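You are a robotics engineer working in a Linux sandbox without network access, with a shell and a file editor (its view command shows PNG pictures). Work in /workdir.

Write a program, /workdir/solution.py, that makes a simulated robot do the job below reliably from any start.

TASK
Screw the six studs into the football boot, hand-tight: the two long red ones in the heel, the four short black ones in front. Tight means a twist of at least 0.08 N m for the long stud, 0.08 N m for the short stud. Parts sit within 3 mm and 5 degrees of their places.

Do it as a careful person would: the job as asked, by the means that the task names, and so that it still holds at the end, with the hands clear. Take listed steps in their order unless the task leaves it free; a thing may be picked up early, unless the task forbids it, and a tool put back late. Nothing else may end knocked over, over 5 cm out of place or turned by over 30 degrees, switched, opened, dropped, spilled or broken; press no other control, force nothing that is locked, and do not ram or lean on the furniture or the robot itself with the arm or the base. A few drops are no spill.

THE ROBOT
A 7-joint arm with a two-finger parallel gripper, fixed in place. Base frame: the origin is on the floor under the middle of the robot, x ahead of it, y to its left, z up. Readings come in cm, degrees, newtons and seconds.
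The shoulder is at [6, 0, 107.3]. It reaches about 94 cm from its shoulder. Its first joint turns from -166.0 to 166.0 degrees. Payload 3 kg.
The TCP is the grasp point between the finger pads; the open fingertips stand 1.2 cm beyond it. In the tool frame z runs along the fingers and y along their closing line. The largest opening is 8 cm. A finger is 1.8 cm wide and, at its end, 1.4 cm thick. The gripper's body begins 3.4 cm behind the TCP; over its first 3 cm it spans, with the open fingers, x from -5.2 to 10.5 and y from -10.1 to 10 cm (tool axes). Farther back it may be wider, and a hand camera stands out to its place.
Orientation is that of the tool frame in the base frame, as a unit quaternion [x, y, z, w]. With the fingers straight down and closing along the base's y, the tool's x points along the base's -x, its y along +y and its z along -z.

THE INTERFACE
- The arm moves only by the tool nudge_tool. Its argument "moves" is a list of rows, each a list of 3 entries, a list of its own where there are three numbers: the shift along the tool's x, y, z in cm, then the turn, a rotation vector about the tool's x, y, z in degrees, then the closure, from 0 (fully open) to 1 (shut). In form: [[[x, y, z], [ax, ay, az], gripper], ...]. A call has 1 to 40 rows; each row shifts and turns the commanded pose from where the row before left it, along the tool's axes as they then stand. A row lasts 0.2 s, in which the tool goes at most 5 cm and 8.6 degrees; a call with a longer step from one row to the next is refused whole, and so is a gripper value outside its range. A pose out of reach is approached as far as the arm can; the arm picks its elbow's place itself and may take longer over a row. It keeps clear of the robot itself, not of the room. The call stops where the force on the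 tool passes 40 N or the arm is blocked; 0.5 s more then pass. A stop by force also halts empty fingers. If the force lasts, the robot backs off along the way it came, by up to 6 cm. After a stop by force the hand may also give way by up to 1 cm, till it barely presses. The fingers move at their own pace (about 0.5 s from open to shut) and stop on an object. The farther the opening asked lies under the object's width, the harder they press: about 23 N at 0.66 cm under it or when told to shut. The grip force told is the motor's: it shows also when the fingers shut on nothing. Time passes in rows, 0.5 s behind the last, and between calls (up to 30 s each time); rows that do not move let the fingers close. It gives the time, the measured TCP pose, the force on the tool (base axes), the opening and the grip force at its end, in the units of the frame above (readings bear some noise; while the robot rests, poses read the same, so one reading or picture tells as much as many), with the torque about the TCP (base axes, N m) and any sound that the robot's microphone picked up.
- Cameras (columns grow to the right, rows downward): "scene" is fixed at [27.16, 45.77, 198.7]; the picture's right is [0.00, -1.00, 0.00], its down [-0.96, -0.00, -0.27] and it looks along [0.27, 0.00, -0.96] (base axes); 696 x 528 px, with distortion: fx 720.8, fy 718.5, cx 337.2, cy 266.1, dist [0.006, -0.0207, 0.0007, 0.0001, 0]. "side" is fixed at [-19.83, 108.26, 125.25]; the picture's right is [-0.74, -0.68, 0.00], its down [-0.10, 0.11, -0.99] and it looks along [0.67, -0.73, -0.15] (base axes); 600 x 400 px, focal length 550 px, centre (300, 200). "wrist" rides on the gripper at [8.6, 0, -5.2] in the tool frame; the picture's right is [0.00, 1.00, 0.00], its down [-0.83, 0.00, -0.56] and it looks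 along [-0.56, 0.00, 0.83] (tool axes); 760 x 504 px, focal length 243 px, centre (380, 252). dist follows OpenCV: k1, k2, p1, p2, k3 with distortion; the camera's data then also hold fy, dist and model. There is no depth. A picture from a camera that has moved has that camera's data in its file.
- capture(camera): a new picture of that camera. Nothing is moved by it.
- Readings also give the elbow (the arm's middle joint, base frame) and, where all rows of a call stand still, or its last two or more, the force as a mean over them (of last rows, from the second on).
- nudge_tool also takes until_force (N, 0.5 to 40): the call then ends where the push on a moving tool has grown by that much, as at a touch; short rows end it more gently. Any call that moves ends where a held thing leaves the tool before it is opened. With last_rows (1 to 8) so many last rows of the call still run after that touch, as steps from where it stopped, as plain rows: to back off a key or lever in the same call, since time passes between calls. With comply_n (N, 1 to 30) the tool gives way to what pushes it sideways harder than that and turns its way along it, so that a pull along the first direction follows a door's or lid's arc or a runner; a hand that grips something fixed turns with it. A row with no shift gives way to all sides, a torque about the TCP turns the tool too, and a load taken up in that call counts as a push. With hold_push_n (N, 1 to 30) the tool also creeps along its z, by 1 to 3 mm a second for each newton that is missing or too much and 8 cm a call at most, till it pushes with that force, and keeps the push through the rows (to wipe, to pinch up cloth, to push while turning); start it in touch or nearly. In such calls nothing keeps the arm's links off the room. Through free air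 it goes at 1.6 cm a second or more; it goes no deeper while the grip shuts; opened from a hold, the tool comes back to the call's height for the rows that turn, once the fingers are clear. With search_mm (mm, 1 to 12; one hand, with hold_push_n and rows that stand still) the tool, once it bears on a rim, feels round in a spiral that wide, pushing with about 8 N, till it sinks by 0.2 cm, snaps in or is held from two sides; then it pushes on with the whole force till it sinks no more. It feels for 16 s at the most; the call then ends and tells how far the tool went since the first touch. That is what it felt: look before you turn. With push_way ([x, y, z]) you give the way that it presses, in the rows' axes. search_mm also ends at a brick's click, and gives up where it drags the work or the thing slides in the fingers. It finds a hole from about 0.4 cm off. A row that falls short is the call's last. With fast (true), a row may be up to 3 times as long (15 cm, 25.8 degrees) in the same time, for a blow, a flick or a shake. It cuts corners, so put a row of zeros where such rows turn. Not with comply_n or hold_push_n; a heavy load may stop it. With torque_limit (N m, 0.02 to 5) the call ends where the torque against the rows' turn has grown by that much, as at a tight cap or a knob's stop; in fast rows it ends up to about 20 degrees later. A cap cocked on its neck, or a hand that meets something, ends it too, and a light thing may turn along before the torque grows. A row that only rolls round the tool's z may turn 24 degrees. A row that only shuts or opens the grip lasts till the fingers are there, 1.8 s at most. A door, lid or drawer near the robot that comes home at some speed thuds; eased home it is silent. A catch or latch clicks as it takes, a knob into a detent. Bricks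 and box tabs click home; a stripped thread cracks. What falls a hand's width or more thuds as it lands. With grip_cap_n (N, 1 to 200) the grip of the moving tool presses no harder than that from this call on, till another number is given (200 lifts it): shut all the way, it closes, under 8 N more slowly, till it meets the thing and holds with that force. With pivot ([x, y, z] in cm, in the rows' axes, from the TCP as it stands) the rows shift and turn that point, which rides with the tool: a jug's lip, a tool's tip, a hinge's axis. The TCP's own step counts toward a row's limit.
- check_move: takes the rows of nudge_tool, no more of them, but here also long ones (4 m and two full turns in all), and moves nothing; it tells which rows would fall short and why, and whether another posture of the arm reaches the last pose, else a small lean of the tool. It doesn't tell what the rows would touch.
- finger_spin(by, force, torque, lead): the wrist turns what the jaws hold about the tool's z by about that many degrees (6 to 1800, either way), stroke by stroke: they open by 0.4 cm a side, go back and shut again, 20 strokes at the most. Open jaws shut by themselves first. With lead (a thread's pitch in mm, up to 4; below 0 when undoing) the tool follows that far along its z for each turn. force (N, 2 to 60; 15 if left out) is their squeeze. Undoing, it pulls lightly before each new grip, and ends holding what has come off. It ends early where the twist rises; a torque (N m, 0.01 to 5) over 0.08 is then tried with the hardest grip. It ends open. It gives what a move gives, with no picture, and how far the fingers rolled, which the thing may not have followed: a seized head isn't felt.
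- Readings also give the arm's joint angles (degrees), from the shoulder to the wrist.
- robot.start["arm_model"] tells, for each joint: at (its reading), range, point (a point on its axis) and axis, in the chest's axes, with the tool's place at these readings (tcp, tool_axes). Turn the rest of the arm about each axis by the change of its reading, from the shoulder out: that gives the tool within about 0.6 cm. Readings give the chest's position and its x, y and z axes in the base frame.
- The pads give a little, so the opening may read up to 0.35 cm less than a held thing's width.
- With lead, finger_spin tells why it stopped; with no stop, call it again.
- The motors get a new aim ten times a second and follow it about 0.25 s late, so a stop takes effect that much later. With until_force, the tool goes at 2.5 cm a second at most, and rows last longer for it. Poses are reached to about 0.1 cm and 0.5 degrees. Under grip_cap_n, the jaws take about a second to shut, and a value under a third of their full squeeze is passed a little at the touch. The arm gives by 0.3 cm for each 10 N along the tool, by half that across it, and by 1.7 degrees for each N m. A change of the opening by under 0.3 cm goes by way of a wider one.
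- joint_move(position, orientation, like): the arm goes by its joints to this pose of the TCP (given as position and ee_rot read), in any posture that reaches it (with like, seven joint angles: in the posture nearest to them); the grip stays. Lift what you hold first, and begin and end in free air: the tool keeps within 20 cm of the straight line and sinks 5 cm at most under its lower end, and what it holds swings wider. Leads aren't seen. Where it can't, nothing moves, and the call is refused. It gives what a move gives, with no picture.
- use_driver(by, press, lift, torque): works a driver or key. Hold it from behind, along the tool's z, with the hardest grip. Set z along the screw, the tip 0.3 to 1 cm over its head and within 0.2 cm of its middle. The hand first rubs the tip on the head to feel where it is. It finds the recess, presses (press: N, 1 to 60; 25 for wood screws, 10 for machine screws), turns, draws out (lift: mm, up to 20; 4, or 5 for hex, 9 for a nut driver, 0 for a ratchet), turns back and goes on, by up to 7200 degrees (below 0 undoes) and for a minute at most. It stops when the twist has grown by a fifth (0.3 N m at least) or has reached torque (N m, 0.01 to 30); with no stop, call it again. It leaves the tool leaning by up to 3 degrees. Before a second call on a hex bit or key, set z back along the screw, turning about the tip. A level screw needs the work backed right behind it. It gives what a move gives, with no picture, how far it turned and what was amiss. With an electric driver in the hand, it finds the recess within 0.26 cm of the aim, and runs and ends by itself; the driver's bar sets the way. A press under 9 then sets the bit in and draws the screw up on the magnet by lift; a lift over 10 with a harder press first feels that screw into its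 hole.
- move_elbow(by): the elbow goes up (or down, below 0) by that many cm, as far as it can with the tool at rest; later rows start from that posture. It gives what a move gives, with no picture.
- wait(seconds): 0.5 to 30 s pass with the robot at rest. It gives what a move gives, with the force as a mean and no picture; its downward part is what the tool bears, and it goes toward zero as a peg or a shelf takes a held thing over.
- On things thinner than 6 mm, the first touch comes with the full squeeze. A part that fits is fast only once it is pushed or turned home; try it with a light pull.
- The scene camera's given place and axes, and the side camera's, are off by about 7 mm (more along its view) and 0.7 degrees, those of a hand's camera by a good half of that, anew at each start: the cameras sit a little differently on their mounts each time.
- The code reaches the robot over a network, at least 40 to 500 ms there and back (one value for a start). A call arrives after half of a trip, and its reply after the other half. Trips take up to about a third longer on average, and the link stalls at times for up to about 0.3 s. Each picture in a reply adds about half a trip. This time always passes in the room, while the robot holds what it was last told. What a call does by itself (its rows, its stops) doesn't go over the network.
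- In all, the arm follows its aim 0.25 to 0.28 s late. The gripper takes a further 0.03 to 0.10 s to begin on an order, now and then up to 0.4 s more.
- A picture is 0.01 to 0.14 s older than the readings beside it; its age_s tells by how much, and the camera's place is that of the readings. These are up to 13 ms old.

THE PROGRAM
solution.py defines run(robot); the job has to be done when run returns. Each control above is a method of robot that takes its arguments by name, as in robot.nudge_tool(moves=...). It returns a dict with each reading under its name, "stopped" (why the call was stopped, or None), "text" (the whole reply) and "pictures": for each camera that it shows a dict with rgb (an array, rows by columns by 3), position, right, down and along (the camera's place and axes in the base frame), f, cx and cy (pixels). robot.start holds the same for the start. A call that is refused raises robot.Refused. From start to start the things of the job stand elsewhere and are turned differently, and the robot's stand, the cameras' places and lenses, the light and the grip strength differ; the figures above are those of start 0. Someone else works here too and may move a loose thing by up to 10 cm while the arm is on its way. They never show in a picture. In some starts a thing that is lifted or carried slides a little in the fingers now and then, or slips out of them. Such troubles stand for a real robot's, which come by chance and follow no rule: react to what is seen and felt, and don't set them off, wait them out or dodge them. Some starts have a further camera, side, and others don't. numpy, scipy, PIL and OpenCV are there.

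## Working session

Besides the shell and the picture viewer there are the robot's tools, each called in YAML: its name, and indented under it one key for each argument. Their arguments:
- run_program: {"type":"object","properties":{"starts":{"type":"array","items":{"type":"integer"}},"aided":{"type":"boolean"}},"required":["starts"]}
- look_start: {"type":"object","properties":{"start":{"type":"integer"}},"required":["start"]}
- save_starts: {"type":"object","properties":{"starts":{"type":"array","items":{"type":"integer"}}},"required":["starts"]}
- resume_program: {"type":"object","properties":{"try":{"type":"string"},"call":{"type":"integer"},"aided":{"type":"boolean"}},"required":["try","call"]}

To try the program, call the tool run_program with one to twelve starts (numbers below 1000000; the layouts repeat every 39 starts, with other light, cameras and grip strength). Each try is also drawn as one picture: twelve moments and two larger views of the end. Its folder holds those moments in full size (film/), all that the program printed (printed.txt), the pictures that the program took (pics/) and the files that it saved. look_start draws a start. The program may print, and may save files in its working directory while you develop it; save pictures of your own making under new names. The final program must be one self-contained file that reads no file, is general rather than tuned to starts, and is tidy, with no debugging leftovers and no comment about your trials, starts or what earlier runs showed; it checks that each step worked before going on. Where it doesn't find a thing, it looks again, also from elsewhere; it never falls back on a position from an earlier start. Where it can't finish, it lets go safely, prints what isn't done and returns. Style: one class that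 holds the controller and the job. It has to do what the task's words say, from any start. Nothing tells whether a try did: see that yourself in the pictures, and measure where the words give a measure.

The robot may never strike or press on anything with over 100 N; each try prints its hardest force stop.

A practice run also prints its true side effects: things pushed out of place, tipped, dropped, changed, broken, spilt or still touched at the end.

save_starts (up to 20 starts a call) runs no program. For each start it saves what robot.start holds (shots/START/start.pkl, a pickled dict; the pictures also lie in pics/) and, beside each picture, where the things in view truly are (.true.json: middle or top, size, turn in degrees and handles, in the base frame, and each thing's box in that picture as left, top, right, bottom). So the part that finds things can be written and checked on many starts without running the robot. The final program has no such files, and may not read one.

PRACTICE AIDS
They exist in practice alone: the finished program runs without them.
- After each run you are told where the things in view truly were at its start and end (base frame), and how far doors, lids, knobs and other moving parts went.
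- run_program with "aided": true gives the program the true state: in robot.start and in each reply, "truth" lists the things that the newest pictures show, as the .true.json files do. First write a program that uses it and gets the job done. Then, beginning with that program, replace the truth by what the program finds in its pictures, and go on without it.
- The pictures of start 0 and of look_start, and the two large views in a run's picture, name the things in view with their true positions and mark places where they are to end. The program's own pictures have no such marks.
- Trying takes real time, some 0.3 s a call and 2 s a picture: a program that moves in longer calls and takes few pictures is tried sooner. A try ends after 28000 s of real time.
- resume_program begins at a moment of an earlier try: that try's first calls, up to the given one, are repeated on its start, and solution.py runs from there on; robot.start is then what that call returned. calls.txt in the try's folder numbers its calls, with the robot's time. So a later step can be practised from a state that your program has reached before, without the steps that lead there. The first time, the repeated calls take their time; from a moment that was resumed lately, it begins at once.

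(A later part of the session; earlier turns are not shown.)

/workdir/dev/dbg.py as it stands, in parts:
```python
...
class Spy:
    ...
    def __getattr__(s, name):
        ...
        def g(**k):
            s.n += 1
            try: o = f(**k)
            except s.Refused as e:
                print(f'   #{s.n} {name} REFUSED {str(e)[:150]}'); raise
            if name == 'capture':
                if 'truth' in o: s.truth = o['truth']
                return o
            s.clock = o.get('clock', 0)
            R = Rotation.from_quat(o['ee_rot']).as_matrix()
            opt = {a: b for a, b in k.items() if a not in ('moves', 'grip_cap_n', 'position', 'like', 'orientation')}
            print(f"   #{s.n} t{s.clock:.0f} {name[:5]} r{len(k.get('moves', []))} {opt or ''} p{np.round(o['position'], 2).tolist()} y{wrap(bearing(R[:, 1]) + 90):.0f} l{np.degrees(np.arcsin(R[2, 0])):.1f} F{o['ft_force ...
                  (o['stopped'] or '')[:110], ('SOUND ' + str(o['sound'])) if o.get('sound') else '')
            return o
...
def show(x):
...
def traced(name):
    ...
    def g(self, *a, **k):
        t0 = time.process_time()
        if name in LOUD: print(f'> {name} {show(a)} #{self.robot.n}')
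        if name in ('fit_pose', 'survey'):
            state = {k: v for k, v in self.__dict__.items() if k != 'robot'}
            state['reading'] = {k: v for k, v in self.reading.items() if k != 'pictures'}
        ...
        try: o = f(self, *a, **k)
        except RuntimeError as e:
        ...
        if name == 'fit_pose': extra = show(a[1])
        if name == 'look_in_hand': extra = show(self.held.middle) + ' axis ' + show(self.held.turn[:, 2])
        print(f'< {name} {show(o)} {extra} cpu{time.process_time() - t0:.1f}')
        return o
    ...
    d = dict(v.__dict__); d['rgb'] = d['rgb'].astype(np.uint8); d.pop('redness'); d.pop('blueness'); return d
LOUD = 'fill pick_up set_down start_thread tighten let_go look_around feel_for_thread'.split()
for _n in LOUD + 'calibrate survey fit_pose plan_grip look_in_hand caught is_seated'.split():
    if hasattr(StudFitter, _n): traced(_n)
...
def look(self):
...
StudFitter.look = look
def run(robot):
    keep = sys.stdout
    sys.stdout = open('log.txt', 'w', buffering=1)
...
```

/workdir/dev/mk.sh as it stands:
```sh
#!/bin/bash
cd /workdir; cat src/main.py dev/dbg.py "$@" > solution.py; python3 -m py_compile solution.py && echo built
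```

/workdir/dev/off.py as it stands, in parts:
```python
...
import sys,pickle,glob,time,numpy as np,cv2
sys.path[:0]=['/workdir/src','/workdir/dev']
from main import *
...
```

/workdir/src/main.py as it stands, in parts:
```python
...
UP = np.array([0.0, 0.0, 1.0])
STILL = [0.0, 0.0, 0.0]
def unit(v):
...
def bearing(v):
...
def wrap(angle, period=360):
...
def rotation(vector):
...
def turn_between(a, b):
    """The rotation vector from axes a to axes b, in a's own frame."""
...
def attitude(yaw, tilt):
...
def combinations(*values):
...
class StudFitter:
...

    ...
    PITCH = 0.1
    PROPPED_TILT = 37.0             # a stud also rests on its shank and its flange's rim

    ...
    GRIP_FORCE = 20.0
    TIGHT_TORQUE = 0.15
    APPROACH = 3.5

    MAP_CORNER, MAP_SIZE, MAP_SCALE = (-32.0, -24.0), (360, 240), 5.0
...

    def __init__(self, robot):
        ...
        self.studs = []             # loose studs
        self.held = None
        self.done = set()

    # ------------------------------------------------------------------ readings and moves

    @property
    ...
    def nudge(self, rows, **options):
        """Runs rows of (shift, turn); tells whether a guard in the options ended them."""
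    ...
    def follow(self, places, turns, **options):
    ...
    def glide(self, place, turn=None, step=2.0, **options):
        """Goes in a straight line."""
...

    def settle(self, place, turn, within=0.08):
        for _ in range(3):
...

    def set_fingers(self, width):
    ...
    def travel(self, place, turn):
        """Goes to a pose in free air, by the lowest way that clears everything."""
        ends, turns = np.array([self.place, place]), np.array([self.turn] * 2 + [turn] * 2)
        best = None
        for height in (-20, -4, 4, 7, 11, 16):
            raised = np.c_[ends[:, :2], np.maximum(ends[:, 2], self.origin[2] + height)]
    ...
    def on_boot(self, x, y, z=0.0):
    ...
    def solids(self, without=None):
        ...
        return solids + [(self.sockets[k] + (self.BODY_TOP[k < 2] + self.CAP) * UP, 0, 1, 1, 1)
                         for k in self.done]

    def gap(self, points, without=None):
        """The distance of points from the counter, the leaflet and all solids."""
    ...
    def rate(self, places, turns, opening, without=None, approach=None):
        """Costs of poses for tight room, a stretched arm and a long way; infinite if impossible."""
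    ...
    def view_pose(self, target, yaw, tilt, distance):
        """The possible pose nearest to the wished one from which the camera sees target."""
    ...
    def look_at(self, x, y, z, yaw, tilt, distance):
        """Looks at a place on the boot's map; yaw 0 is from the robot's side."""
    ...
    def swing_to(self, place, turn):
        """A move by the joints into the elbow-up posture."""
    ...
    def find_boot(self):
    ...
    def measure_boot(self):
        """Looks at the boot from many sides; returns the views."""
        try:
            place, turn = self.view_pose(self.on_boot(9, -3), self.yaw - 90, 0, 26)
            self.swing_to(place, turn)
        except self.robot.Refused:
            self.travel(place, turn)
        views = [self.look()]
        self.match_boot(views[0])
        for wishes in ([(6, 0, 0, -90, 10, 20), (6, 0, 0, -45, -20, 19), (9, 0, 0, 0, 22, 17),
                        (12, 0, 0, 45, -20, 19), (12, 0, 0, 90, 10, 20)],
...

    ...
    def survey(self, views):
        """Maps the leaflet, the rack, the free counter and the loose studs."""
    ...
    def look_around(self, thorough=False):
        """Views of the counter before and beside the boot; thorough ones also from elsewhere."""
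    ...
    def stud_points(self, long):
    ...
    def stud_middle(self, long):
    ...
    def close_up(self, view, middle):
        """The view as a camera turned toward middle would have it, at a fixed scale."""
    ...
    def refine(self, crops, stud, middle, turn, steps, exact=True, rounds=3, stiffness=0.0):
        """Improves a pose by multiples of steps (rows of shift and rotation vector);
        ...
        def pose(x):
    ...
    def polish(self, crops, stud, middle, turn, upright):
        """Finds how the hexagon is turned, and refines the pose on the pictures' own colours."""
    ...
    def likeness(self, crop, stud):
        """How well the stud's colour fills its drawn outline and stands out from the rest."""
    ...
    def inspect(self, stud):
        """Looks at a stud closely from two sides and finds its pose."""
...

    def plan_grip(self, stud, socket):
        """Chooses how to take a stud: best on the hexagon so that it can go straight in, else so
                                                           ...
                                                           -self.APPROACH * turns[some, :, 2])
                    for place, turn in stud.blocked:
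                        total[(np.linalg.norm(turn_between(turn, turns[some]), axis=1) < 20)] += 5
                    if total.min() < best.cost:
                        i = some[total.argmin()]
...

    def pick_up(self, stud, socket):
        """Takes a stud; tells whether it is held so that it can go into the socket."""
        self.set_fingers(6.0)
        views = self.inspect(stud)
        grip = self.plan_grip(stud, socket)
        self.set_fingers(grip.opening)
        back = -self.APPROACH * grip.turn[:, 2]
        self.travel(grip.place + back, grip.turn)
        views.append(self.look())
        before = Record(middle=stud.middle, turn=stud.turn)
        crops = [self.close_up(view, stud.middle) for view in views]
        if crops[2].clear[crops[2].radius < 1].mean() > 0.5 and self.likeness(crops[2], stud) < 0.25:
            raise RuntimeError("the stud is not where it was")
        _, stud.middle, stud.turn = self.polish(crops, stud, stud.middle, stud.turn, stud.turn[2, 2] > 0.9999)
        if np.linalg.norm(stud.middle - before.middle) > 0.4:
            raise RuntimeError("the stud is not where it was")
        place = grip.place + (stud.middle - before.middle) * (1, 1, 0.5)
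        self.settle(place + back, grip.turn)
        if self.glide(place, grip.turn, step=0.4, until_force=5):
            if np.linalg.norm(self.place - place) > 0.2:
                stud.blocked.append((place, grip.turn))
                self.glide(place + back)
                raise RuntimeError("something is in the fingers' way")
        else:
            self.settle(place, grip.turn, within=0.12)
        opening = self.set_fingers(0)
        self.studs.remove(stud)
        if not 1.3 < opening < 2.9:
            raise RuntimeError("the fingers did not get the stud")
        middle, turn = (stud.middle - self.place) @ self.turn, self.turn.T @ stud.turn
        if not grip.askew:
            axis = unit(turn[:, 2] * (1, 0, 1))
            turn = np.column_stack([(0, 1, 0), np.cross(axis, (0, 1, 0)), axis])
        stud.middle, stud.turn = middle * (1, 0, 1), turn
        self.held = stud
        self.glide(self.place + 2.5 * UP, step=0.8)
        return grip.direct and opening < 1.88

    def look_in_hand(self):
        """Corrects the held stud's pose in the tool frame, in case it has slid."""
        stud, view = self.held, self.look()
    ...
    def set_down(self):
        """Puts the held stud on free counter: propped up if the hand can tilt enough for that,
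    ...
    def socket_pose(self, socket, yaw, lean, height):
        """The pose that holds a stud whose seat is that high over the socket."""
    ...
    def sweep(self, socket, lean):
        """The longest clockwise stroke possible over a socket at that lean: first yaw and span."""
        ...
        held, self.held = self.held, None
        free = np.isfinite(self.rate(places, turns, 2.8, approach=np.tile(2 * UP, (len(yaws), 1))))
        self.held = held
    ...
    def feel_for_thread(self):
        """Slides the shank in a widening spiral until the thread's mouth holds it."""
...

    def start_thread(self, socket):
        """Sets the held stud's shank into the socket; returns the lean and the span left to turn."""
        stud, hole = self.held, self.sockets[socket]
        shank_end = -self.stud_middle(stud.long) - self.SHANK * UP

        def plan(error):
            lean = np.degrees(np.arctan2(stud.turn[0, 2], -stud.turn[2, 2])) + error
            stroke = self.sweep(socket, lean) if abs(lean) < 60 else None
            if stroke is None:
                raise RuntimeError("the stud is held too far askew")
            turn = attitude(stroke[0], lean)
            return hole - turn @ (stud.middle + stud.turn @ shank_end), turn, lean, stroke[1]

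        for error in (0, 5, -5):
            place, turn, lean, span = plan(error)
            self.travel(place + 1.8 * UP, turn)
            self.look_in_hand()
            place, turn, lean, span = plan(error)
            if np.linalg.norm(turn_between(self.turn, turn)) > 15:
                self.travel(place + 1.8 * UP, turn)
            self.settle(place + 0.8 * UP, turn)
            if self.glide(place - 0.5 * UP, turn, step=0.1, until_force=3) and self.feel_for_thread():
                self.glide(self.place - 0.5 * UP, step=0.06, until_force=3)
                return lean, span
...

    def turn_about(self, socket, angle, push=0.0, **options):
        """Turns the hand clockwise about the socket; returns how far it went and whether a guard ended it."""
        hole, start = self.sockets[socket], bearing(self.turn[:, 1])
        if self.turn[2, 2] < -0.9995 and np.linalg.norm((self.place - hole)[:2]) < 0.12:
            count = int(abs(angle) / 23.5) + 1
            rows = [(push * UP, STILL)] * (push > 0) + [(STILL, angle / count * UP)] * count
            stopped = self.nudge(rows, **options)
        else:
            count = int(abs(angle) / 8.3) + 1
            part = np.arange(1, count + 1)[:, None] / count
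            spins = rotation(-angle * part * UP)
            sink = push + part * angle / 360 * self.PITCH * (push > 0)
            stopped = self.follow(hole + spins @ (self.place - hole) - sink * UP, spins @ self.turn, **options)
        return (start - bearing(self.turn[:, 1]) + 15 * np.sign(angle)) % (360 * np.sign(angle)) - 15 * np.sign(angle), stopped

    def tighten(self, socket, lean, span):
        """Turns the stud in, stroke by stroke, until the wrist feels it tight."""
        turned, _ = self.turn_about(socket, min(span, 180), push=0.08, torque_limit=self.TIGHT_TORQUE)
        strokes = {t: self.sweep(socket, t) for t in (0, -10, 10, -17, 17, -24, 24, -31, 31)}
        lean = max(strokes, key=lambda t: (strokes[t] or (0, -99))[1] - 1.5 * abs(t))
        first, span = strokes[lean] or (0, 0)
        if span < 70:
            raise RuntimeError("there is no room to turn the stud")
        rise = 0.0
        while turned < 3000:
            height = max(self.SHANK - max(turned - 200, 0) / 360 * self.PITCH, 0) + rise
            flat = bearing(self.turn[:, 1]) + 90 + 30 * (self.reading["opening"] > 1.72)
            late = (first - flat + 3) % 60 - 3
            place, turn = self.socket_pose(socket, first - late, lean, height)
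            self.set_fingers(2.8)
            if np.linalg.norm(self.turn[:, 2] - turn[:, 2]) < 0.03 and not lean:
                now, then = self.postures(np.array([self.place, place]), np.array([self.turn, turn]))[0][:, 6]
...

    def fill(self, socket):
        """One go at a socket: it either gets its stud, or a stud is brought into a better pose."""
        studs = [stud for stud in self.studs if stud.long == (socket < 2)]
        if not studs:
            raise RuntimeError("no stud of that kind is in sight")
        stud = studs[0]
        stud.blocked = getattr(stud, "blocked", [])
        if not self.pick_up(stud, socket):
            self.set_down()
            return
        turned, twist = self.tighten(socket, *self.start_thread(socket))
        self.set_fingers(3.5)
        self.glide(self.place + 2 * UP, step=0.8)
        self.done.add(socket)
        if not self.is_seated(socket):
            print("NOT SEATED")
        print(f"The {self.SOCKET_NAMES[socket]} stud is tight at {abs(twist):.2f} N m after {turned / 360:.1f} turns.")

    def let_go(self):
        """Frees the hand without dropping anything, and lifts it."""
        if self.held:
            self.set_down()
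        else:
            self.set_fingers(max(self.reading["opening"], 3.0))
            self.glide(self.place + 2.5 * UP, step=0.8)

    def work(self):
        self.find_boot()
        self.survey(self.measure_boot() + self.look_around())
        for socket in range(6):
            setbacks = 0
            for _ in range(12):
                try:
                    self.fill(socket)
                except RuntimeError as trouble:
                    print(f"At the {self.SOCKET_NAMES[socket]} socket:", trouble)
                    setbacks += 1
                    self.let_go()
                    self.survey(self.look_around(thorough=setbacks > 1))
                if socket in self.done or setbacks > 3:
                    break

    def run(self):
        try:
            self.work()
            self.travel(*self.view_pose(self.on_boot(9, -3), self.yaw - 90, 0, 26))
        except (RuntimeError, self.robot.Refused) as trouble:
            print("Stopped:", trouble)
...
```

```bash
cd /workdir; cat > dev/ed.py <<'E'
import re
P='/workdir/src/main.py'
def rd(): return open(P).read()
def rep(a,b,n=1):
    s=rd(); assert s.count(a)==n,(s.count(a),a); open(P,'w').write(s.replace(a,b))
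def method(name,new):
    s=rd(); m=re.search(r'^(    @\w+\n)?    def '+name+r'\(.*?(?=^    (?:def |@|# ---)|^\ndef run\(robot)',s,re.S|re.M); assert m,name
    new=new.strip('\n'); tail='\n' if s[m.end():].startswith('\ndef run(robot') else '\n\n'
    open(P,'w').write(s[:m.start()]+(new+tail if new else '')+s[m.end():])
E
python3 - <<'E'
import sys; sys.path.insert(0,'/workdir/dev')
from ed import *
rep('''        self.held = None
        self.done = set()
''','''        self.held = None
        self.failed_grips = []
        self.standing = {}          # the studs in sockets: their height and their hexagon's heading
        self.done = set()
''')
rep("PROPPED_TILT = 37.0 ","PROPPED_TILT = 35.7 ")
rep("for k in self.done]\n\n    def gap","for k in self.standing]\n\n    def gap")
rep("def settle(self, place, turn, within=0.08):","def settle(self, place, turn, within=0.1):")
rep('''clears everything."""
        ends,''','''clears everything."""
        if abs(self.reading["joint angles"][2]) > 25:
            self.reading = self.robot.move_elbow(by=40)
        ends,''')
rep('''        try:
            place, turn = self.view_pose(self.on_boot(9, -3), self.yaw - 90, 0, 26)
            self.swing_to(place, turn)
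        except self.robot.Refused:
            self.travel(place, turn)
        views = [self.look()]
''','''        place, turn = self.view_pose(self.on_boot(9, -3), self.yaw - 90, 0, 35)
        try:
            self.swing_to(place, turn)
        except self.robot.Refused:
            self.travel(place, turn)
        views = [self.look_at(9, -3, 0, 0, 0, 26)]
''')
rep('''                    for place, turn in stud.blocked:
                        total[(np.linalg.norm(turn_between(turn, turns[some]), axis=1) < 20)] += 5
''','''                    for place, turn in self.failures(stud):
                        total[np.linalg.norm(turn_between(turn, turns[some]), axis=1) < 20] += 3
''')
rep('''    def plan_grip(self, stud, socket):''','''    def failures(self, stud):
        return [grip for grip in self.failed_grips if np.linalg.norm(grip[0] - stud.middle) < 1]

    def plan_grip(self, stud, socket):''')
method('pick_up','''
    def pick_up(self, stud, socket):
        """Takes a stud; tells whether it is held so that it can go into the socket."""
        self.set_fingers(6.0)
        self.failed_grips.append((stud.middle, np.eye(3)))
        views = self.inspect(stud)
        grip, planned = self.plan_grip(stud, socket), stud.middle
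        self.failed_grips[-1] = planned, grip.turn
        back = -self.APPROACH * grip.turn[:, 2]
        self.set_fingers(grip.opening)
        self.travel(grip.place + back, grip.turn)
        crops = [self.close_up(view, planned) for view in views + [self.look()]]
        if crops[2].clear[crops[2].radius < 1].mean() > 0.5 and self.likeness(crops[2], stud) < 0.25:
            raise RuntimeError("the stud is not where it was")
        _, stud.middle, stud.turn = self.polish(crops, stud, planned, stud.turn, stud.turn[2, 2] > 0.9999)
        if np.linalg.norm(stud.middle - planned) > 0.4:
            raise RuntimeError("the stud is not where it was")
        off_propped = self.PROPPED_TILT - np.degrees(np.arccos(stud.turn[2, 2].clip(-1, 1)))
        if abs(off_propped) < 8:
            stud.turn = rotation(off_propped * unit(np.cross(UP, stud.turn[:, 2]))) @ stud.turn
        place = grip.place + (stud.middle - planned) * (1, 1, 0.5)
        self.settle(place + back, grip.turn, within=0.15)
        if not self.glide(place, grip.turn, step=0.4, until_force=5):
            self.settle(place, grip.turn, within=0.12)
        elif np.linalg.norm(self.place - place) > 0.25:
            raise RuntimeError("something is in the fingers' way")
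        opening = self.set_fingers(0)
        self.studs.remove(stud)
        if not 1.3 < opening < 2.9:
            raise RuntimeError("the fingers did not get the stud")
        middle, turn = (stud.middle - self.place) @ self.turn, self.turn.T @ stud.turn
        if not grip.askew:
            axis = unit(turn[:, 2] * (1, 0, 1))
            turn = np.column_stack([(0, 1, 0), np.cross(axis, (0, 1, 0)), axis])
        stud.middle, stud.turn = middle * (1, 0, 1), turn
        self.held = stud
        self.glide(self.place + 2.5 * UP, step=0.8)
        self.failed_grips.pop()
        return grip.direct and opening < 1.88
''')
method('look_in_hand','')
method('start_thread','''
    def start_thread(self, socket):
        """Sets the held stud's shank into the socket and gives it a first turn."""
        stud = self.held
        shank_end = stud.middle - stud.turn @ (self.stud_middle(stud.long) + self.SHANK * UP)
        for error in (0, 6, -6):
            lean = np.degrees(np.arctan2(stud.turn[0, 2], -stud.turn[2, 2])) + error
            stroke = self.sweep(socket, lean)
            if stroke is None:
                continue
            turn = attitude(stroke[0], lean)
            place = self.sockets[socket] - turn @ shank_end
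            self.travel(place + 1.5 * UP, turn)
            self.settle(place + 1.0 * UP, turn)
            if self.glide(place - 0.7 * UP, turn, step=0.1, until_force=3) and self.feel_for_thread():
                self.glide(self.place - 0.5 * UP, step=0.06, until_force=3)
                self.sockets[socket, :2] = (self.place + self.turn @ shank_end)[:2]
                self.standing[socket] = Record(height=self.SHANK + 0.05, flat=None)
                self.stroke(socket, min(stroke[1], 180))
                return
            self.glide(self.place + 1.5 * UP, step=0.5)
        raise RuntimeError("the thread was not found")
''')
method('turn_about','''
    def turn_about(self, socket, angle, push=0.0, **options):
        """Turns the hand clockwise about the socket; tells whether a guard ended that."""
        hole = self.sockets[socket]
        if self.turn[2, 2] < -0.9995:
            count = int(abs(angle) / 23.5) + 1
            shift = ((hole - self.place) * (1, 1, 0) - push * UP) @ self.turn
            return self.nudge([(shift, STILL)] + [(STILL, angle / count * UP)] * count, **options)
        count = int(abs(angle) / 8.3) + 1
        spins = rotation(-angle * np.arange(1, count + 1)[:, None] / count * UP)
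        return self.follow(hole + spins @ (self.place - hole) - push * UP, spins @ self.turn, **options)

    def centre_socket(self, socket):
        """Shut fingers show where the stud stands along their closing line."""
        line = unit(self.turn[:, 1] * (1, 1, 0))
        self.sockets[socket] += 0.8 * line * (line @ (self.place - self.sockets[socket]))

    def stroke(self, socket, angle):
        """Turns the gripped stud and lets go of it; returns the twist that it met."""
        stud, start, twist = self.standing[socket], bearing(self.turn[:, 1]), 0.0
        self.centre_socket(socket)
        if self.turn_about(socket, angle, push=0.08, torque_limit=self.TIGHT_TORQUE):
            self.nudge([(STILL, STILL)] * 3)
            twist = self.reading["moment"][2]
        self.centre_socket(socket)
        end = bearing(self.turn[:, 1])
        stud.height -= (angle / 2 + wrap(start - end - angle / 2)) / 360 * self.PITCH
        stud.flat = end + 90 + 30 * (self.reading["opening"] > 1.72)
        self.set_fingers(self.STROKE_OPENING)
        return twist
''')
rep("    APPROACH = 3.5\n","    STROKE_OPENING = 2.9\n    APPROACH = 3.5\n")
rep("self.rate(places, turns, 2.8, approach","self.rate(places, turns, self.STROKE_OPENING, approach")
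method('tighten','''
    def best_stroke(self, socket):
        """The lean, first yaw and span of the strokes that suit a socket best."""
        strokes = [(lean, *stroke) for lean in (0, -10, 10, -17, 17, -24, 24, -31, 31)
                   if (stroke := self.sweep(socket, lean)) and stroke[1] >= 70]
        if not strokes:
            raise RuntimeError("there is no room to turn the stud")
        return max(strokes, key=lambda stroke: stroke[2] - 1.5 * abs(stroke[0]))

    def tighten(self, socket):
        """Turns the standing stud in, stroke by stroke, until the wrist feels it tight."""
        stud, (lean, first, span) = self.standing[socket], self.best_stroke(socket)
        for _ in range(60):
            late = (first - stud.flat + 3) % 60 - 3
            place, turn = self.socket_pose(socket, first - late, lean, max(stud.height, 0))
            if (abs(np.degrees(np.arcsin(self.turn[2, 0])) - lean) < 2
                    and np.linalg.norm((self.place - self.sockets[socket])) < 2.7):
                self.turn_about(socket, late - ((first - bearing(self.turn[:, 1]) - 60) % 360 - 30))
            else:
                self.glide(self.place + 2 * UP, step=0.8)
                self.travel(place + 2 * UP, turn)
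                self.settle(place + 2 * UP, turn)
                if self.glide(place, turn, step=0.4, until_force=5):
                    raise RuntimeError("something is in the fingers' way")
            self.settle(place, turn)
            opening = self.set_fingers(0)
            if opening < 1.3 or stud.height > 1 or stud.height < -0.3:
                raise RuntimeError("the stud does not go in")
            if opening > 1.88:
                stud.height = max(stud.height, 0) + 0.15
                self.set_fingers(self.STROKE_OPENING)
            elif (twist := self.stroke(socket, span - late)) > self.LEAST_TWIST:
                return twist
        raise RuntimeError("the stud does not get tight")
''')
rep("    TIGHT_TORQUE = 0.15\n","    TIGHT_TORQUE, LEAST_TWIST = 0.16, 0.11\n")
method('is_seated','''
    def look_at_socket(self, socket):
        """The height and heading of the stud under the hand, or None if the socket is empty."""
        long = socket < 2
        stud = Record(long=long, points=self.stud_points(long))
        middle = self.sockets[socket] + self.stud_middle(long)
        crops = [self.close_up(self.look(), middle)]
        steps = np.array([np.r_[0.04 * UP, STILL], np.r_[STILL, 3 * UP]])
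        _, stud.middle, stud.turn = min(
            (self.refine(crops, stud, middle + height * UP, rotation(spin * UP), steps)
             for height, spin in zip(*combinations((0, 0.25, 0.5), (0, 20, 40)))), key=lambda fit: fit[0])
        if self.likeness(crops[0], stud) < 0.3:
            return None
        return Record(height=stud.middle[2] - middle[2], flat=bearing(stud.turn[:, 0]) + 90)
''')
method('fill','''
    def fill(self, socket):
        """One go at a socket: it either gets its stud, or a stud is brought into a better pose."""
        if socket not in self.standing:
            studs = [stud for stud in self.studs if stud.long == (socket < 2)]
            if not studs:
                raise RuntimeError("no stud of that kind is in sight")
            if not self.pick_up(min(studs, key=lambda stud: len(self.failures(stud))), socket):
                self.set_down()
                return
            self.start_thread(socket)
        twist = self.tighten(socket)
        self.glide(self.place + 2.5 * UP, step=0.8)
        seen = self.look_at_socket(socket)
        if min(self.standing[socket].height, seen.height if seen else 1) > 0.15:
            raise RuntimeError("the stud binds before it is down on the sole")
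        self.done.add(socket)
        print(f"The {self.SOCKET_NAMES[socket]} stud is tight at {twist:.2f} N m.")
''')
method('let_go','''
    def let_go(self):
        """Frees the hand without dropping anything, and draws it back."""
        if self.held and not self.standing.keys() - self.done:
            try:
                return self.set_down()
            except RuntimeError:
                if self.held:
                    self.glide(self.place + (self.counter - self.place[2]) * UP, step=0.3, until_force=3)
        if not self.width and self.reading["opening"] > 0.9:
            self.set_fingers(self.reading["opening"] + 1.1)
        self.glide(self.place - 2.5 * self.turn[:, 2], step=0.8)
        self.set_fingers(self.STROKE_OPENING)

    def recover(self, socket, thorough):
        """Finds out anew where things are."""
        self.let_go()
        if socket in self.standing:
            lean, first, span = self.best_stroke(socket)
            self.travel(*self.socket_pose(socket, first - span / 2, lean, 2.5))
            seen = self.look_at_socket(socket)
            if seen:
                self.standing[socket] = seen
                return
            del self.standing[socket]
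        self.survey(self.look_around(thorough))
''')
method('work','''
    def work(self):
        self.find_boot()
        self.survey(self.measure_boot() + self.look_around())
        troubled = False
        for socket in [*range(6)] * 2:
            setbacks = 0
            for _ in range(10):
                if socket in self.done or setbacks > 3:
                    break
                try:
                    if troubled:
                        self.recover(socket, thorough=setbacks > 1)
                    troubled = False
                    self.fill(socket)
                except (RuntimeError, self.robot.Refused) as trouble:
                    print(f"At the {self.SOCKET_NAMES[socket]} socket:", trouble)
                    troubled, setbacks = True, setbacks + 1
        if troubled:
            self.let_go()
''')
E
python3 - <<'E'
s=open('/workdir/dev/dbg.py').read()
s=s.replace("'fill pick_up set_down start_thread tighten let_go look_around feel_for_thread'","'fill pick_up set_down start_thread tighten let_go recover feel_for_thread'")
s=s.replace("look_in_hand caught is_seated","caught look_at_socket best_stroke")
s=s.replace("""        if name == 'look_in_hand': extra = show(self.held.middle) + ' axis ' + show(self.held.turn[:, 2])
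""","""        if name == 'pick_up': extra = show(self.held.middle) + ' axis ' + show(self.held.turn[:, 2])
        if name in ('tighten', 'start_thread'): extra = show(self.standing[a[0]]) + show(self.sockets[a[0]])
""")
s=s.replace("""        if name in ('fit_pose', 'survey'):""","""        if name == 'feel_for_thread': self.look()
        if name in ('fit_pose', 'survey'):""")
open('/workdir/dev/dbg.py','w').write(s)
E
grep -n "M0.1\|M-0.1\|M0.2\|M-0.2" runs/012*/log.txt | cut -c1-150 | awk '{print $1,$(NF>14?13:12)}' | head -3; grep -h -A1 "torque grew" runs/012*/log.txt | grep -o ' M[-0-9.]*' | tr '\n' ' '; dev/mk.sh
```

```text
runs/012_start0/log.txt:102: 0.6]
runs/012_start0/log.txt:183: F[1.0,
runs/012_start0/log.txt:184: 0.4]
 M0.04  M0.07  M0.05  M0.02  M0.04  M0.16  M0.1  M0.1  M0.05  M0.08  M-0.05  M0.05  M0.03  M0.06  M0.04  M0.04  M0.03  M0.14  M0.09  M0.24  M0.22  M0.1  M0.14  M0.13  M0.11  M0.15  M0.11  M0.06  M0.12  M0.09  M0.23  M0.13  M0.04  M0.05  M0.1  M0.11  M-0.01  M0.07  M0.04  M0.07  M0.02  M0.11  M0.1  M0.16  M0.0  M0.15  M0.07  M0.1  M0.1  M0.12  M0.07  M0.2  M0.07  M0.15  M0.13  M0.08  M0.1  M0.12  M0.07  M-0.01  M0.03  M0.1  M0.05  M0.01  M0.0  M0.18  M0.15  M0.15  M0.14  M0.14  M0.17  M0.09  M0.21  M0.17  M0.12  M0.15  M0.18  M0.14 built
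```

```bash
cd /workdir; awk '/> tighten \[0/,/< tighten/' runs/012_start0/log.txt | sed "s/{'torque_limit': 0.15}/TL/; s/nudge //" | cut -c1-135 | tail -42; awk '/> tighten \[2/,/< tighten/' runs/012_start1/log.txt | sed "s/{'torque_limit': 0.15}/TL/; s/nudge //" | cut -c1-135 | tail -32
```

```text
   #59 t125 r1  p[63.23, 44.32, 102.74] y-1 l-0.2 F[1.7, 3.4, -0.3] M-0.05 o1.57 q3 33 q7 -131  
   #60 t128 r12 TL p[63.06, 44.41, 102.68] y120 l0.1 F[-5.0, -1.2, 0.5] M-0.02 o1.57 q3 -4 q7 97  
   #61 t130 r1  p[63.06, 44.41, 102.68] y119 l0.0 F[-0.6, -0.2, 0.9] M0.01 o2.81 q3 -4 q7 97  
   #62 t137 r29  p[63.57, 44.26, 102.66] y0 l0.0 F[0.2, -1.2, 0.7] M0.01 o2.81 q3 34 q7 -132  
   #63 t138 r1  p[63.23, 44.32, 102.65] y-0 l0.0 F[1.1, 0.2, 0.9] M-0.01 o2.81 q3 33 q7 -131  
   #64 t139 r1  p[63.2, 44.33, 102.6] y-0 l0.0 F[-0.2, 0.8, -0.7] M0.01 o1.58 q3 33 q7 -131  
   #65 t142 r12 TL p[63.08, 44.38, 102.5] y120 l0.1 F[-2.6, -1.3, -0.8] M-0.05 o1.58 q3 -4 q7 97  
   #66 t143 r1  p[63.1, 44.29, 102.68] y120 l0.1 F[-0.1, -0.2, 0.2] M0.02 o2.79 q3 -4 q7 97  
   #67 t146 r11  p[63.13, 44.34, 102.54] y0 l0.1 F[-0.6, 0.4, 0.6] M0.0 o2.79 q3 34 q7 -132  
   #68 t147 r1  p[63.11, 44.32, 102.65] y-1 l0.1 F[0.5, -0.4, 0.1] M0.03 o2.79 q3 33 q7 -131  
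   #69 t148 r1  p[63.22, 44.43, 102.54] y-0 l0.1 F[-0.5, -0.2, -0.2] M0.0 o2.79 q3 34 q7 -131  
   #70 t149 r1  p[63.23, 44.33, 102.66] y-0 l-0.5 F[0.0, -0.2, 0.3] M0.0 o2.79 q3 34 q7 -132  
   #71 t151 r1  p[63.22, 44.33, 102.65] y-0 l-0.5 F[-0.1, -1.0, 0.0] M-0.01 o1.56 q3 34 q7 -132  
   #72 t154 r12 TL p[63.05, 44.43, 102.58] y120 l0.3 F[-3.8, -0.2, 0.3] M-0.05 o1.56 q3 -4 q7 96  
   #73 t155 r1  p[63.3, 44.29, 102.57] y120 l0.3 F[0.6, 0.5, -0.3] M0.03 o2.76 q3 -4 q7 96  
   #74 t158 r11  p[63.17, 44.22, 102.63] y0 l-0.1 F[0.4, 0.2, 0.3] M-0.02 o2.76 q3 34 q7 -132  
   #75 t159 r1  p[63.23, 44.39, 102.56] y0 l-0.2 F[0.7, -0.2, 0.2] M-0.01 o2.76 q3 34 q7 -132  
   #76 t161 r1  p[63.22, 44.34, 102.52] y-0 l-0.1 F[-0.5, 0.0, -0.1] M-0.03 o1.6 q3 34 q7 -132  
   #77 t164 r12 TL p[63.06, 44.39, 102.48] y120 l0.2 F[-5.9, -2.2, 2.4] M-0.01 o1.56 q3 -4 q7 97  
   #78 t166 r1  p[63.05, 44.39, 102.47] y120 l0.1 F[0.2, 0.2, -0.2] M0.0 o2.75 q3 -4 q7 97  
   #79 t172 r29  p[63.54, 44.46, 102.43] y0 l0.6 F[-0.3, -0.5, 0.9] M0.01 o2.75 q3 34 q7 -132  
   #80 t173 r1  p[63.17, 44.41, 102.45] y-1 l-0.2 F[-0.4, 1.3, -0.7] M-0.01 o2.75 q3 33 q7 -131  
   #81 t174 r1  p[63.28, 44.37, 102.43] y-0 l-0.2 F[0.3, 0.3, -0.6] M0.0 o2.75 q3 34 q7 -132  
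   #82 t175 r1  p[63.19, 44.23, 102.43] y-0 l0.2 F[-0.2, -0.2, -0.6] M-0.02 o2.75 q3 34 q7 -131  
   #83 t176 r1  p[63.21, 44.32, 102.47] y-0 l0.3 F[1.3, 2.6, 0.8] M0.01 o1.65 q3 34 q7 -131  
   #84 t179 r12 TL p[63.11, 44.33, 102.43] y-153 l-0.1 F[0.6, 1.1, 0.9] M0.04 o1.65 q3 10 q7 14 stopped in row 10: the torque grew by t
   #85 t181 r3  p[63.11, 44.33, 102.43] y-153 l-0.1 F[1.2, 0.8, -0.5] M0.07 o1.64 q3 10 q7 14  
   #86 t182 r1  p[63.1, 44.33, 102.43] y-153 l-0.1 F[0.4, 0.3, 0.0] M-0.01 o2.86 q3 10 q7 14  
   #87 t184 r8  p[63.12, 44.37, 102.5] y28 l-0.0 F[0.1, 0.5, -0.9] M-0.01 o2.86 q3 38 q7 -158  
   #88 t185 r1  p[63.08, 44.23, 102.51] y27 l-0.1 F[-0.4, -0.3, 0.5] M0.01 o2.86 q3 38 q7 -157  
   #89 t186 r1  p[63.22, 44.35, 102.31] y27 l0.1 F[-0.7, 0.5, 0.4] M-0.01 o2.86 q3 38 q7 -158  
   #90 t187 r1  p[63.25, 44.39, 102.46] y27 l-0.1 F[-0.3, 1.0, -0.1] M-0.01 o2.86 q3 38 q7 -157  
   #91 t189 r1  p[63.21, 44.38, 102.44] y27 l0.1 F[-2.9, -0.9, 0.2] M0.08 o1.65 q3 38 q7 -157  
   #92 t190 r13 TL p[63.28, 44.4, 102.45] y24 l-0.0 F[0.2, 1.4, 0.7] M0.05 o1.78 q3 37 q7 -155 stopped in row 3: the torque grew by the
   #93 t191 r3  p[63.28, 44.4, 102.45] y24 l-0.0 F[-0.5, 0.2, 0.1] M0.02 o1.78 q3 37 q7 -154  
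   #94 t192 r1  p[63.28, 44.4, 102.45] y24 l-0.0 F[0.0, 0.0, 0.0] M-0.06 o2.8 q3 37 q7 -154  
   #95 t194 r2  p[63.28, 44.38, 102.41] y-6 l0.5 F[0.7, 0.8, -0.9] M0.01 o2.8 q3 32 q7 -126  
   #96 t195 r1  p[63.15, 44.33, 102.42] y-6 l-0.5 F[0.1, 0.9, 0.1] M0.02 o2.8 q3 32 q7 -126  
   #97 t196 r1  p[63.15, 44.31, 102.43] y-6 l-0.5 F[1.1, 0.9, -0.1] M0.05 o1.6 q3 32 q7 -126  
   #98 t198 r11 TL p[63.08, 44.34, 102.36] y-32 l-0.4 F[-3.4, -1.9, 0.9] M0.04 o1.64 q3 28 q7 -102 stopped in row 4: the torque grew by
   #99 t199 r3  p[63.08, 44.34, 102.36] y-32 l-0.4 F[-3.2, -2.6, 0.6] M0.16 o1.66 q3 28 q7 -101  
< tighten [1851.37,0.16]  cpu0.6
   #204 t409 r1  p[67.42, 35.01, 102.67] y-11 l-0.1 F[-0.9, 1.5, -0.6] M0.01 o1.58 q3 25 q7 -132  
   #205 t412 r12 TL p[67.58, 34.89, 102.6] y110 l0.1 F[4.7, 0.2, 1.3] M-0.06 o1.58 q3 -13 q7 96  
   #206 t414 r1  p[67.58, 34.89, 102.6] y110 l0.1 F[0.5, -0.8, 0.1] M0.0 o2.78 q3 -13 q7 96  
   #207 t421 r29  p[67.09, 34.94, 102.53] y-10 l0.1 F[0.3, -0.7, 0.9] M-0.01 o2.78 q3 25 q7 -132  
   #208 t422 r1  p[67.4, 34.95, 102.65] y-10 l0.0 F[0.0, 0.5, -0.7] M0.03 o2.78 q3 25 q7 -132  
   #209 t423 r1  p[67.43, 34.99, 102.63] y-10 l0.0 F[0.2, -1.2, -0.7] M-0.03 o1.58 q3 25 q7 -132  
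   #210 t426 r12 TL p[67.57, 34.9, 102.55] y110 l0.2 F[5.8, 0.7, 0.3] M-0.01 o1.58 q3 -13 q7 96  
   #211 t428 r1  p[67.57, 34.9, 102.55] y109 l0.1 F[0.3, -0.3, 0.7] M0.0 o2.75 q3 -13 q7 96  
   #212 t434 r29  p[67.11, 34.91, 102.53] y-10 l0.2 F[0.4, -0.6, 0.0] M-0.01 o2.75 q3 25 q7 -132  
   #213 t435 r1  p[67.46, 34.96, 102.56] y-11 l-0.4 F[0.0, 0.1, -0.5] M0.0 o2.75 q3 25 q7 -132  
   #214 t437 r1  p[67.47, 35.01, 102.54] y-11 l-0.2 F[2.1, 3.4, 0.9] M0.0 o1.58 q3 25 q7 -132  
   #215 t440 r12 TL p[67.56, 34.91, 102.49] y109 l0.3 F[3.8, 0.1, 0.6] M-0.05 o1.58 q3 -12 q7 96  
   #216 t441 r1  p[67.47, 34.94, 102.47] y109 l0.3 F[0.4, 0.1, -0.1] M0.01 o2.78 q3 -12 q7 96  
   #217 t444 r11  p[67.47, 34.84, 102.45] y-11 l-0.1 F[0.0, -0.7, 0.4] M-0.01 o2.78 q3 26 q7 -132  
   #218 t445 r1  p[67.43, 35.07, 102.55] y-11 l-0.1 F[0.7, 0.3, 0.3] M0.03 o2.78 q3 26 q7 -132  
   #219 t446 r1  p[67.39, 34.97, 102.41] y-11 l-0.1 F[0.9, -0.5, -0.2] M-0.01 o2.78 q3 26 q7 -132  
   #220 t448 r1  p[67.41, 35.03, 102.43] y-11 l-0.0 F[1.8, 2.3, 0.6] M0.02 o1.59 q3 26 q7 -132  
   #221 t451 r12 TL p[67.59, 34.87, 102.36] y110 l-0.1 F[7.9, 1.7, -0.4] M0.03 o1.59 q3 -12 q7 96  
   #222 t453 r1  p[67.6, 34.87, 102.36] y110 l0.1 F[0.3, -0.1, 0.6] M-0.01 o2.77 q3 -12 q7 96  
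   #223 t459 r29  p[67.12, 34.94, 102.36] y-10 l-0.1 F[0.1, -0.5, 0.3] M-0.01 o2.77 q3 26 q7 -132  
   #224 t460 r1  p[67.35, 34.97, 102.44] y-10 l0.1 F[-0.2, 0.6, 0.0] M0.0 o2.77 q3 26 q7 -132  
   #225 t461 r1  p[67.45, 34.96, 102.4] y-10 l-0.3 F[-0.3, 0.3, 0.9] M-0.01 o2.77 q3 26 q7 -133  
   #226 t463 r1  p[67.46, 35.01, 102.41] y-10 l-0.3 F[1.7, 2.1, -0.1] M-0.03 o1.57 q3 26 q7 -133  
   #227 t465 r12 TL p[67.53, 34.97, 102.34] y-145 l-0.1 F[-0.9, 0.5, 0.3] M0.07 o1.62 q3 6 q7 -4 stopped in row 9: the torque grew by t
   #228 t467 r3  p[67.53, 34.97, 102.34] y-145 l-0.2 F[-0.3, -0.2, 0.1] M0.1 o1.61 q3 6 q7 -4  
   #229 t468 r1  p[67.53, 34.97, 102.34] y-145 l-0.2 F[0.4, 0.0, -0.3] M0.02 o2.81 q3 6 q7 -4  
   #230 t470 r8  p[67.63, 34.98, 102.4] y35 l0.4 F[0.2, -0.1, 0.8] M-0.05 o2.81 q3 35 q7 -174  
   #231 t471 r1  p[67.42, 34.96, 102.38] y35 l-0.1 F[0.1, -0.2, -0.1] M0.0 o2.81 q3 35 q7 -174  
   #232 t473 r1  p[67.44, 34.93, 102.39] y35 l0.0 F[2.3, -0.6, 2.2] M0.15 o1.58 q3 35 q7 -175  
   #233 t477 r14 TL p[67.39, 35.08, 102.27] y150 l0.1 F[4.6, 1.4, 0.0] M0.1 o1.64 q3 -2 q7 59 stopped in row 14: the torque grew by the
   #234 t479 r3  p[67.39, 35.08, 102.27] y150 l0.0 F[3.2, 0.9, 0.1] M0.12 o1.64 q3 -2 q7 59  
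< tighten [2048.61,0.12]  cpu0.6
```

```bash
cd /workdir; python3 - <<'E'
import sys; sys.path.insert(0,'/workdir/dev')
from ed import *
method('turn_about','''
    def turn_about(self, socket, angle, push=0.0, step=23.5, **options):
        """Turns the hand clockwise about the socket; tells whether a guard ended that."""
        hole, upright = self.sockets[socket], self.turn[2, 2] < -0.9995
        count = int(abs(angle) / (step if upright else min(step, 8.3))) + 1
        if upright:
            shift = ((hole - self.place) * (1, 1, 0) - push * UP) @ self.turn
            return self.nudge([(shift, STILL)] + [(STILL, angle / count * UP)] * count, **options)
        spins = rotation(-angle * np.arange(1, count + 1)[:, None] / count * UP)
        return self.follow(hole + spins @ (self.place - hole) - push * UP, spins @ self.turn, **options)
''')
method('stroke','''
    def stroke(self, socket, angle):
        """Turns the gripped stud and lets go of it; tells whether it was tight. A rise of
        the twist counts only if a slow turn after it meets the full torque too."""
        stud, start = self.standing[socket], bearing(self.turn[:, 1])
        self.centre_socket(socket)
        for way, push, step in ((angle, 0.08, 23.5), (16, 0, 1.0)):
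            missing = max(self.TIGHT_TORQUE - self.reading["moment"][2], 0.05)
            tight = self.turn_about(socket, way, push, step, torque_limit=missing)
            if not tight:
                break
            self.nudge([(STILL, STILL)] * 3)
        self.centre_socket(socket)
        end = bearing(self.turn[:, 1])
        stud.height -= (angle / 2 + wrap(start - end - angle / 2)) / 360 * self.PITCH
        stud.flat = end + 90 + 30 * (self.reading["opening"] > 1.72)
        self.set_fingers(self.STROKE_OPENING)
        return tight
''')
rep('''            elif (twist := self.stroke(socket, span - late)) > self.LEAST_TWIST:
                return twist
''','''            elif self.stroke(socket, span - late):
                return
''')
rep("TIGHT_TORQUE, LEAST_TWIST = 0.16, 0.11","TIGHT_TORQUE = 0.16")
rep("        twist = self.tighten(socket)\n","        self.tighten(socket)\n")
rep("stud is tight at {twist:.2f} N m.","stud is in and tight.")
E
sed -i "s/opt = {a: b for a, b in k.items()/opt = {a[:5]: round(float(b), 2) for a, b in k.items()/" dev/dbg.py
cat > dev/ev.sh <<'E'
#!/bin/bash
# events of a run
for d in "$@"; do echo "== $d"; grep -E '^(At |Stopped|Not done|Trace|[A-Za-z]*Error|A view|> set_down|< caught F)|SOUND|REFUSED' $d/log.txt | cut -c1-170 | uniq -c; done
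E
chmod +x dev/ev.sh; dev/mk.sh
```

```text
built
```

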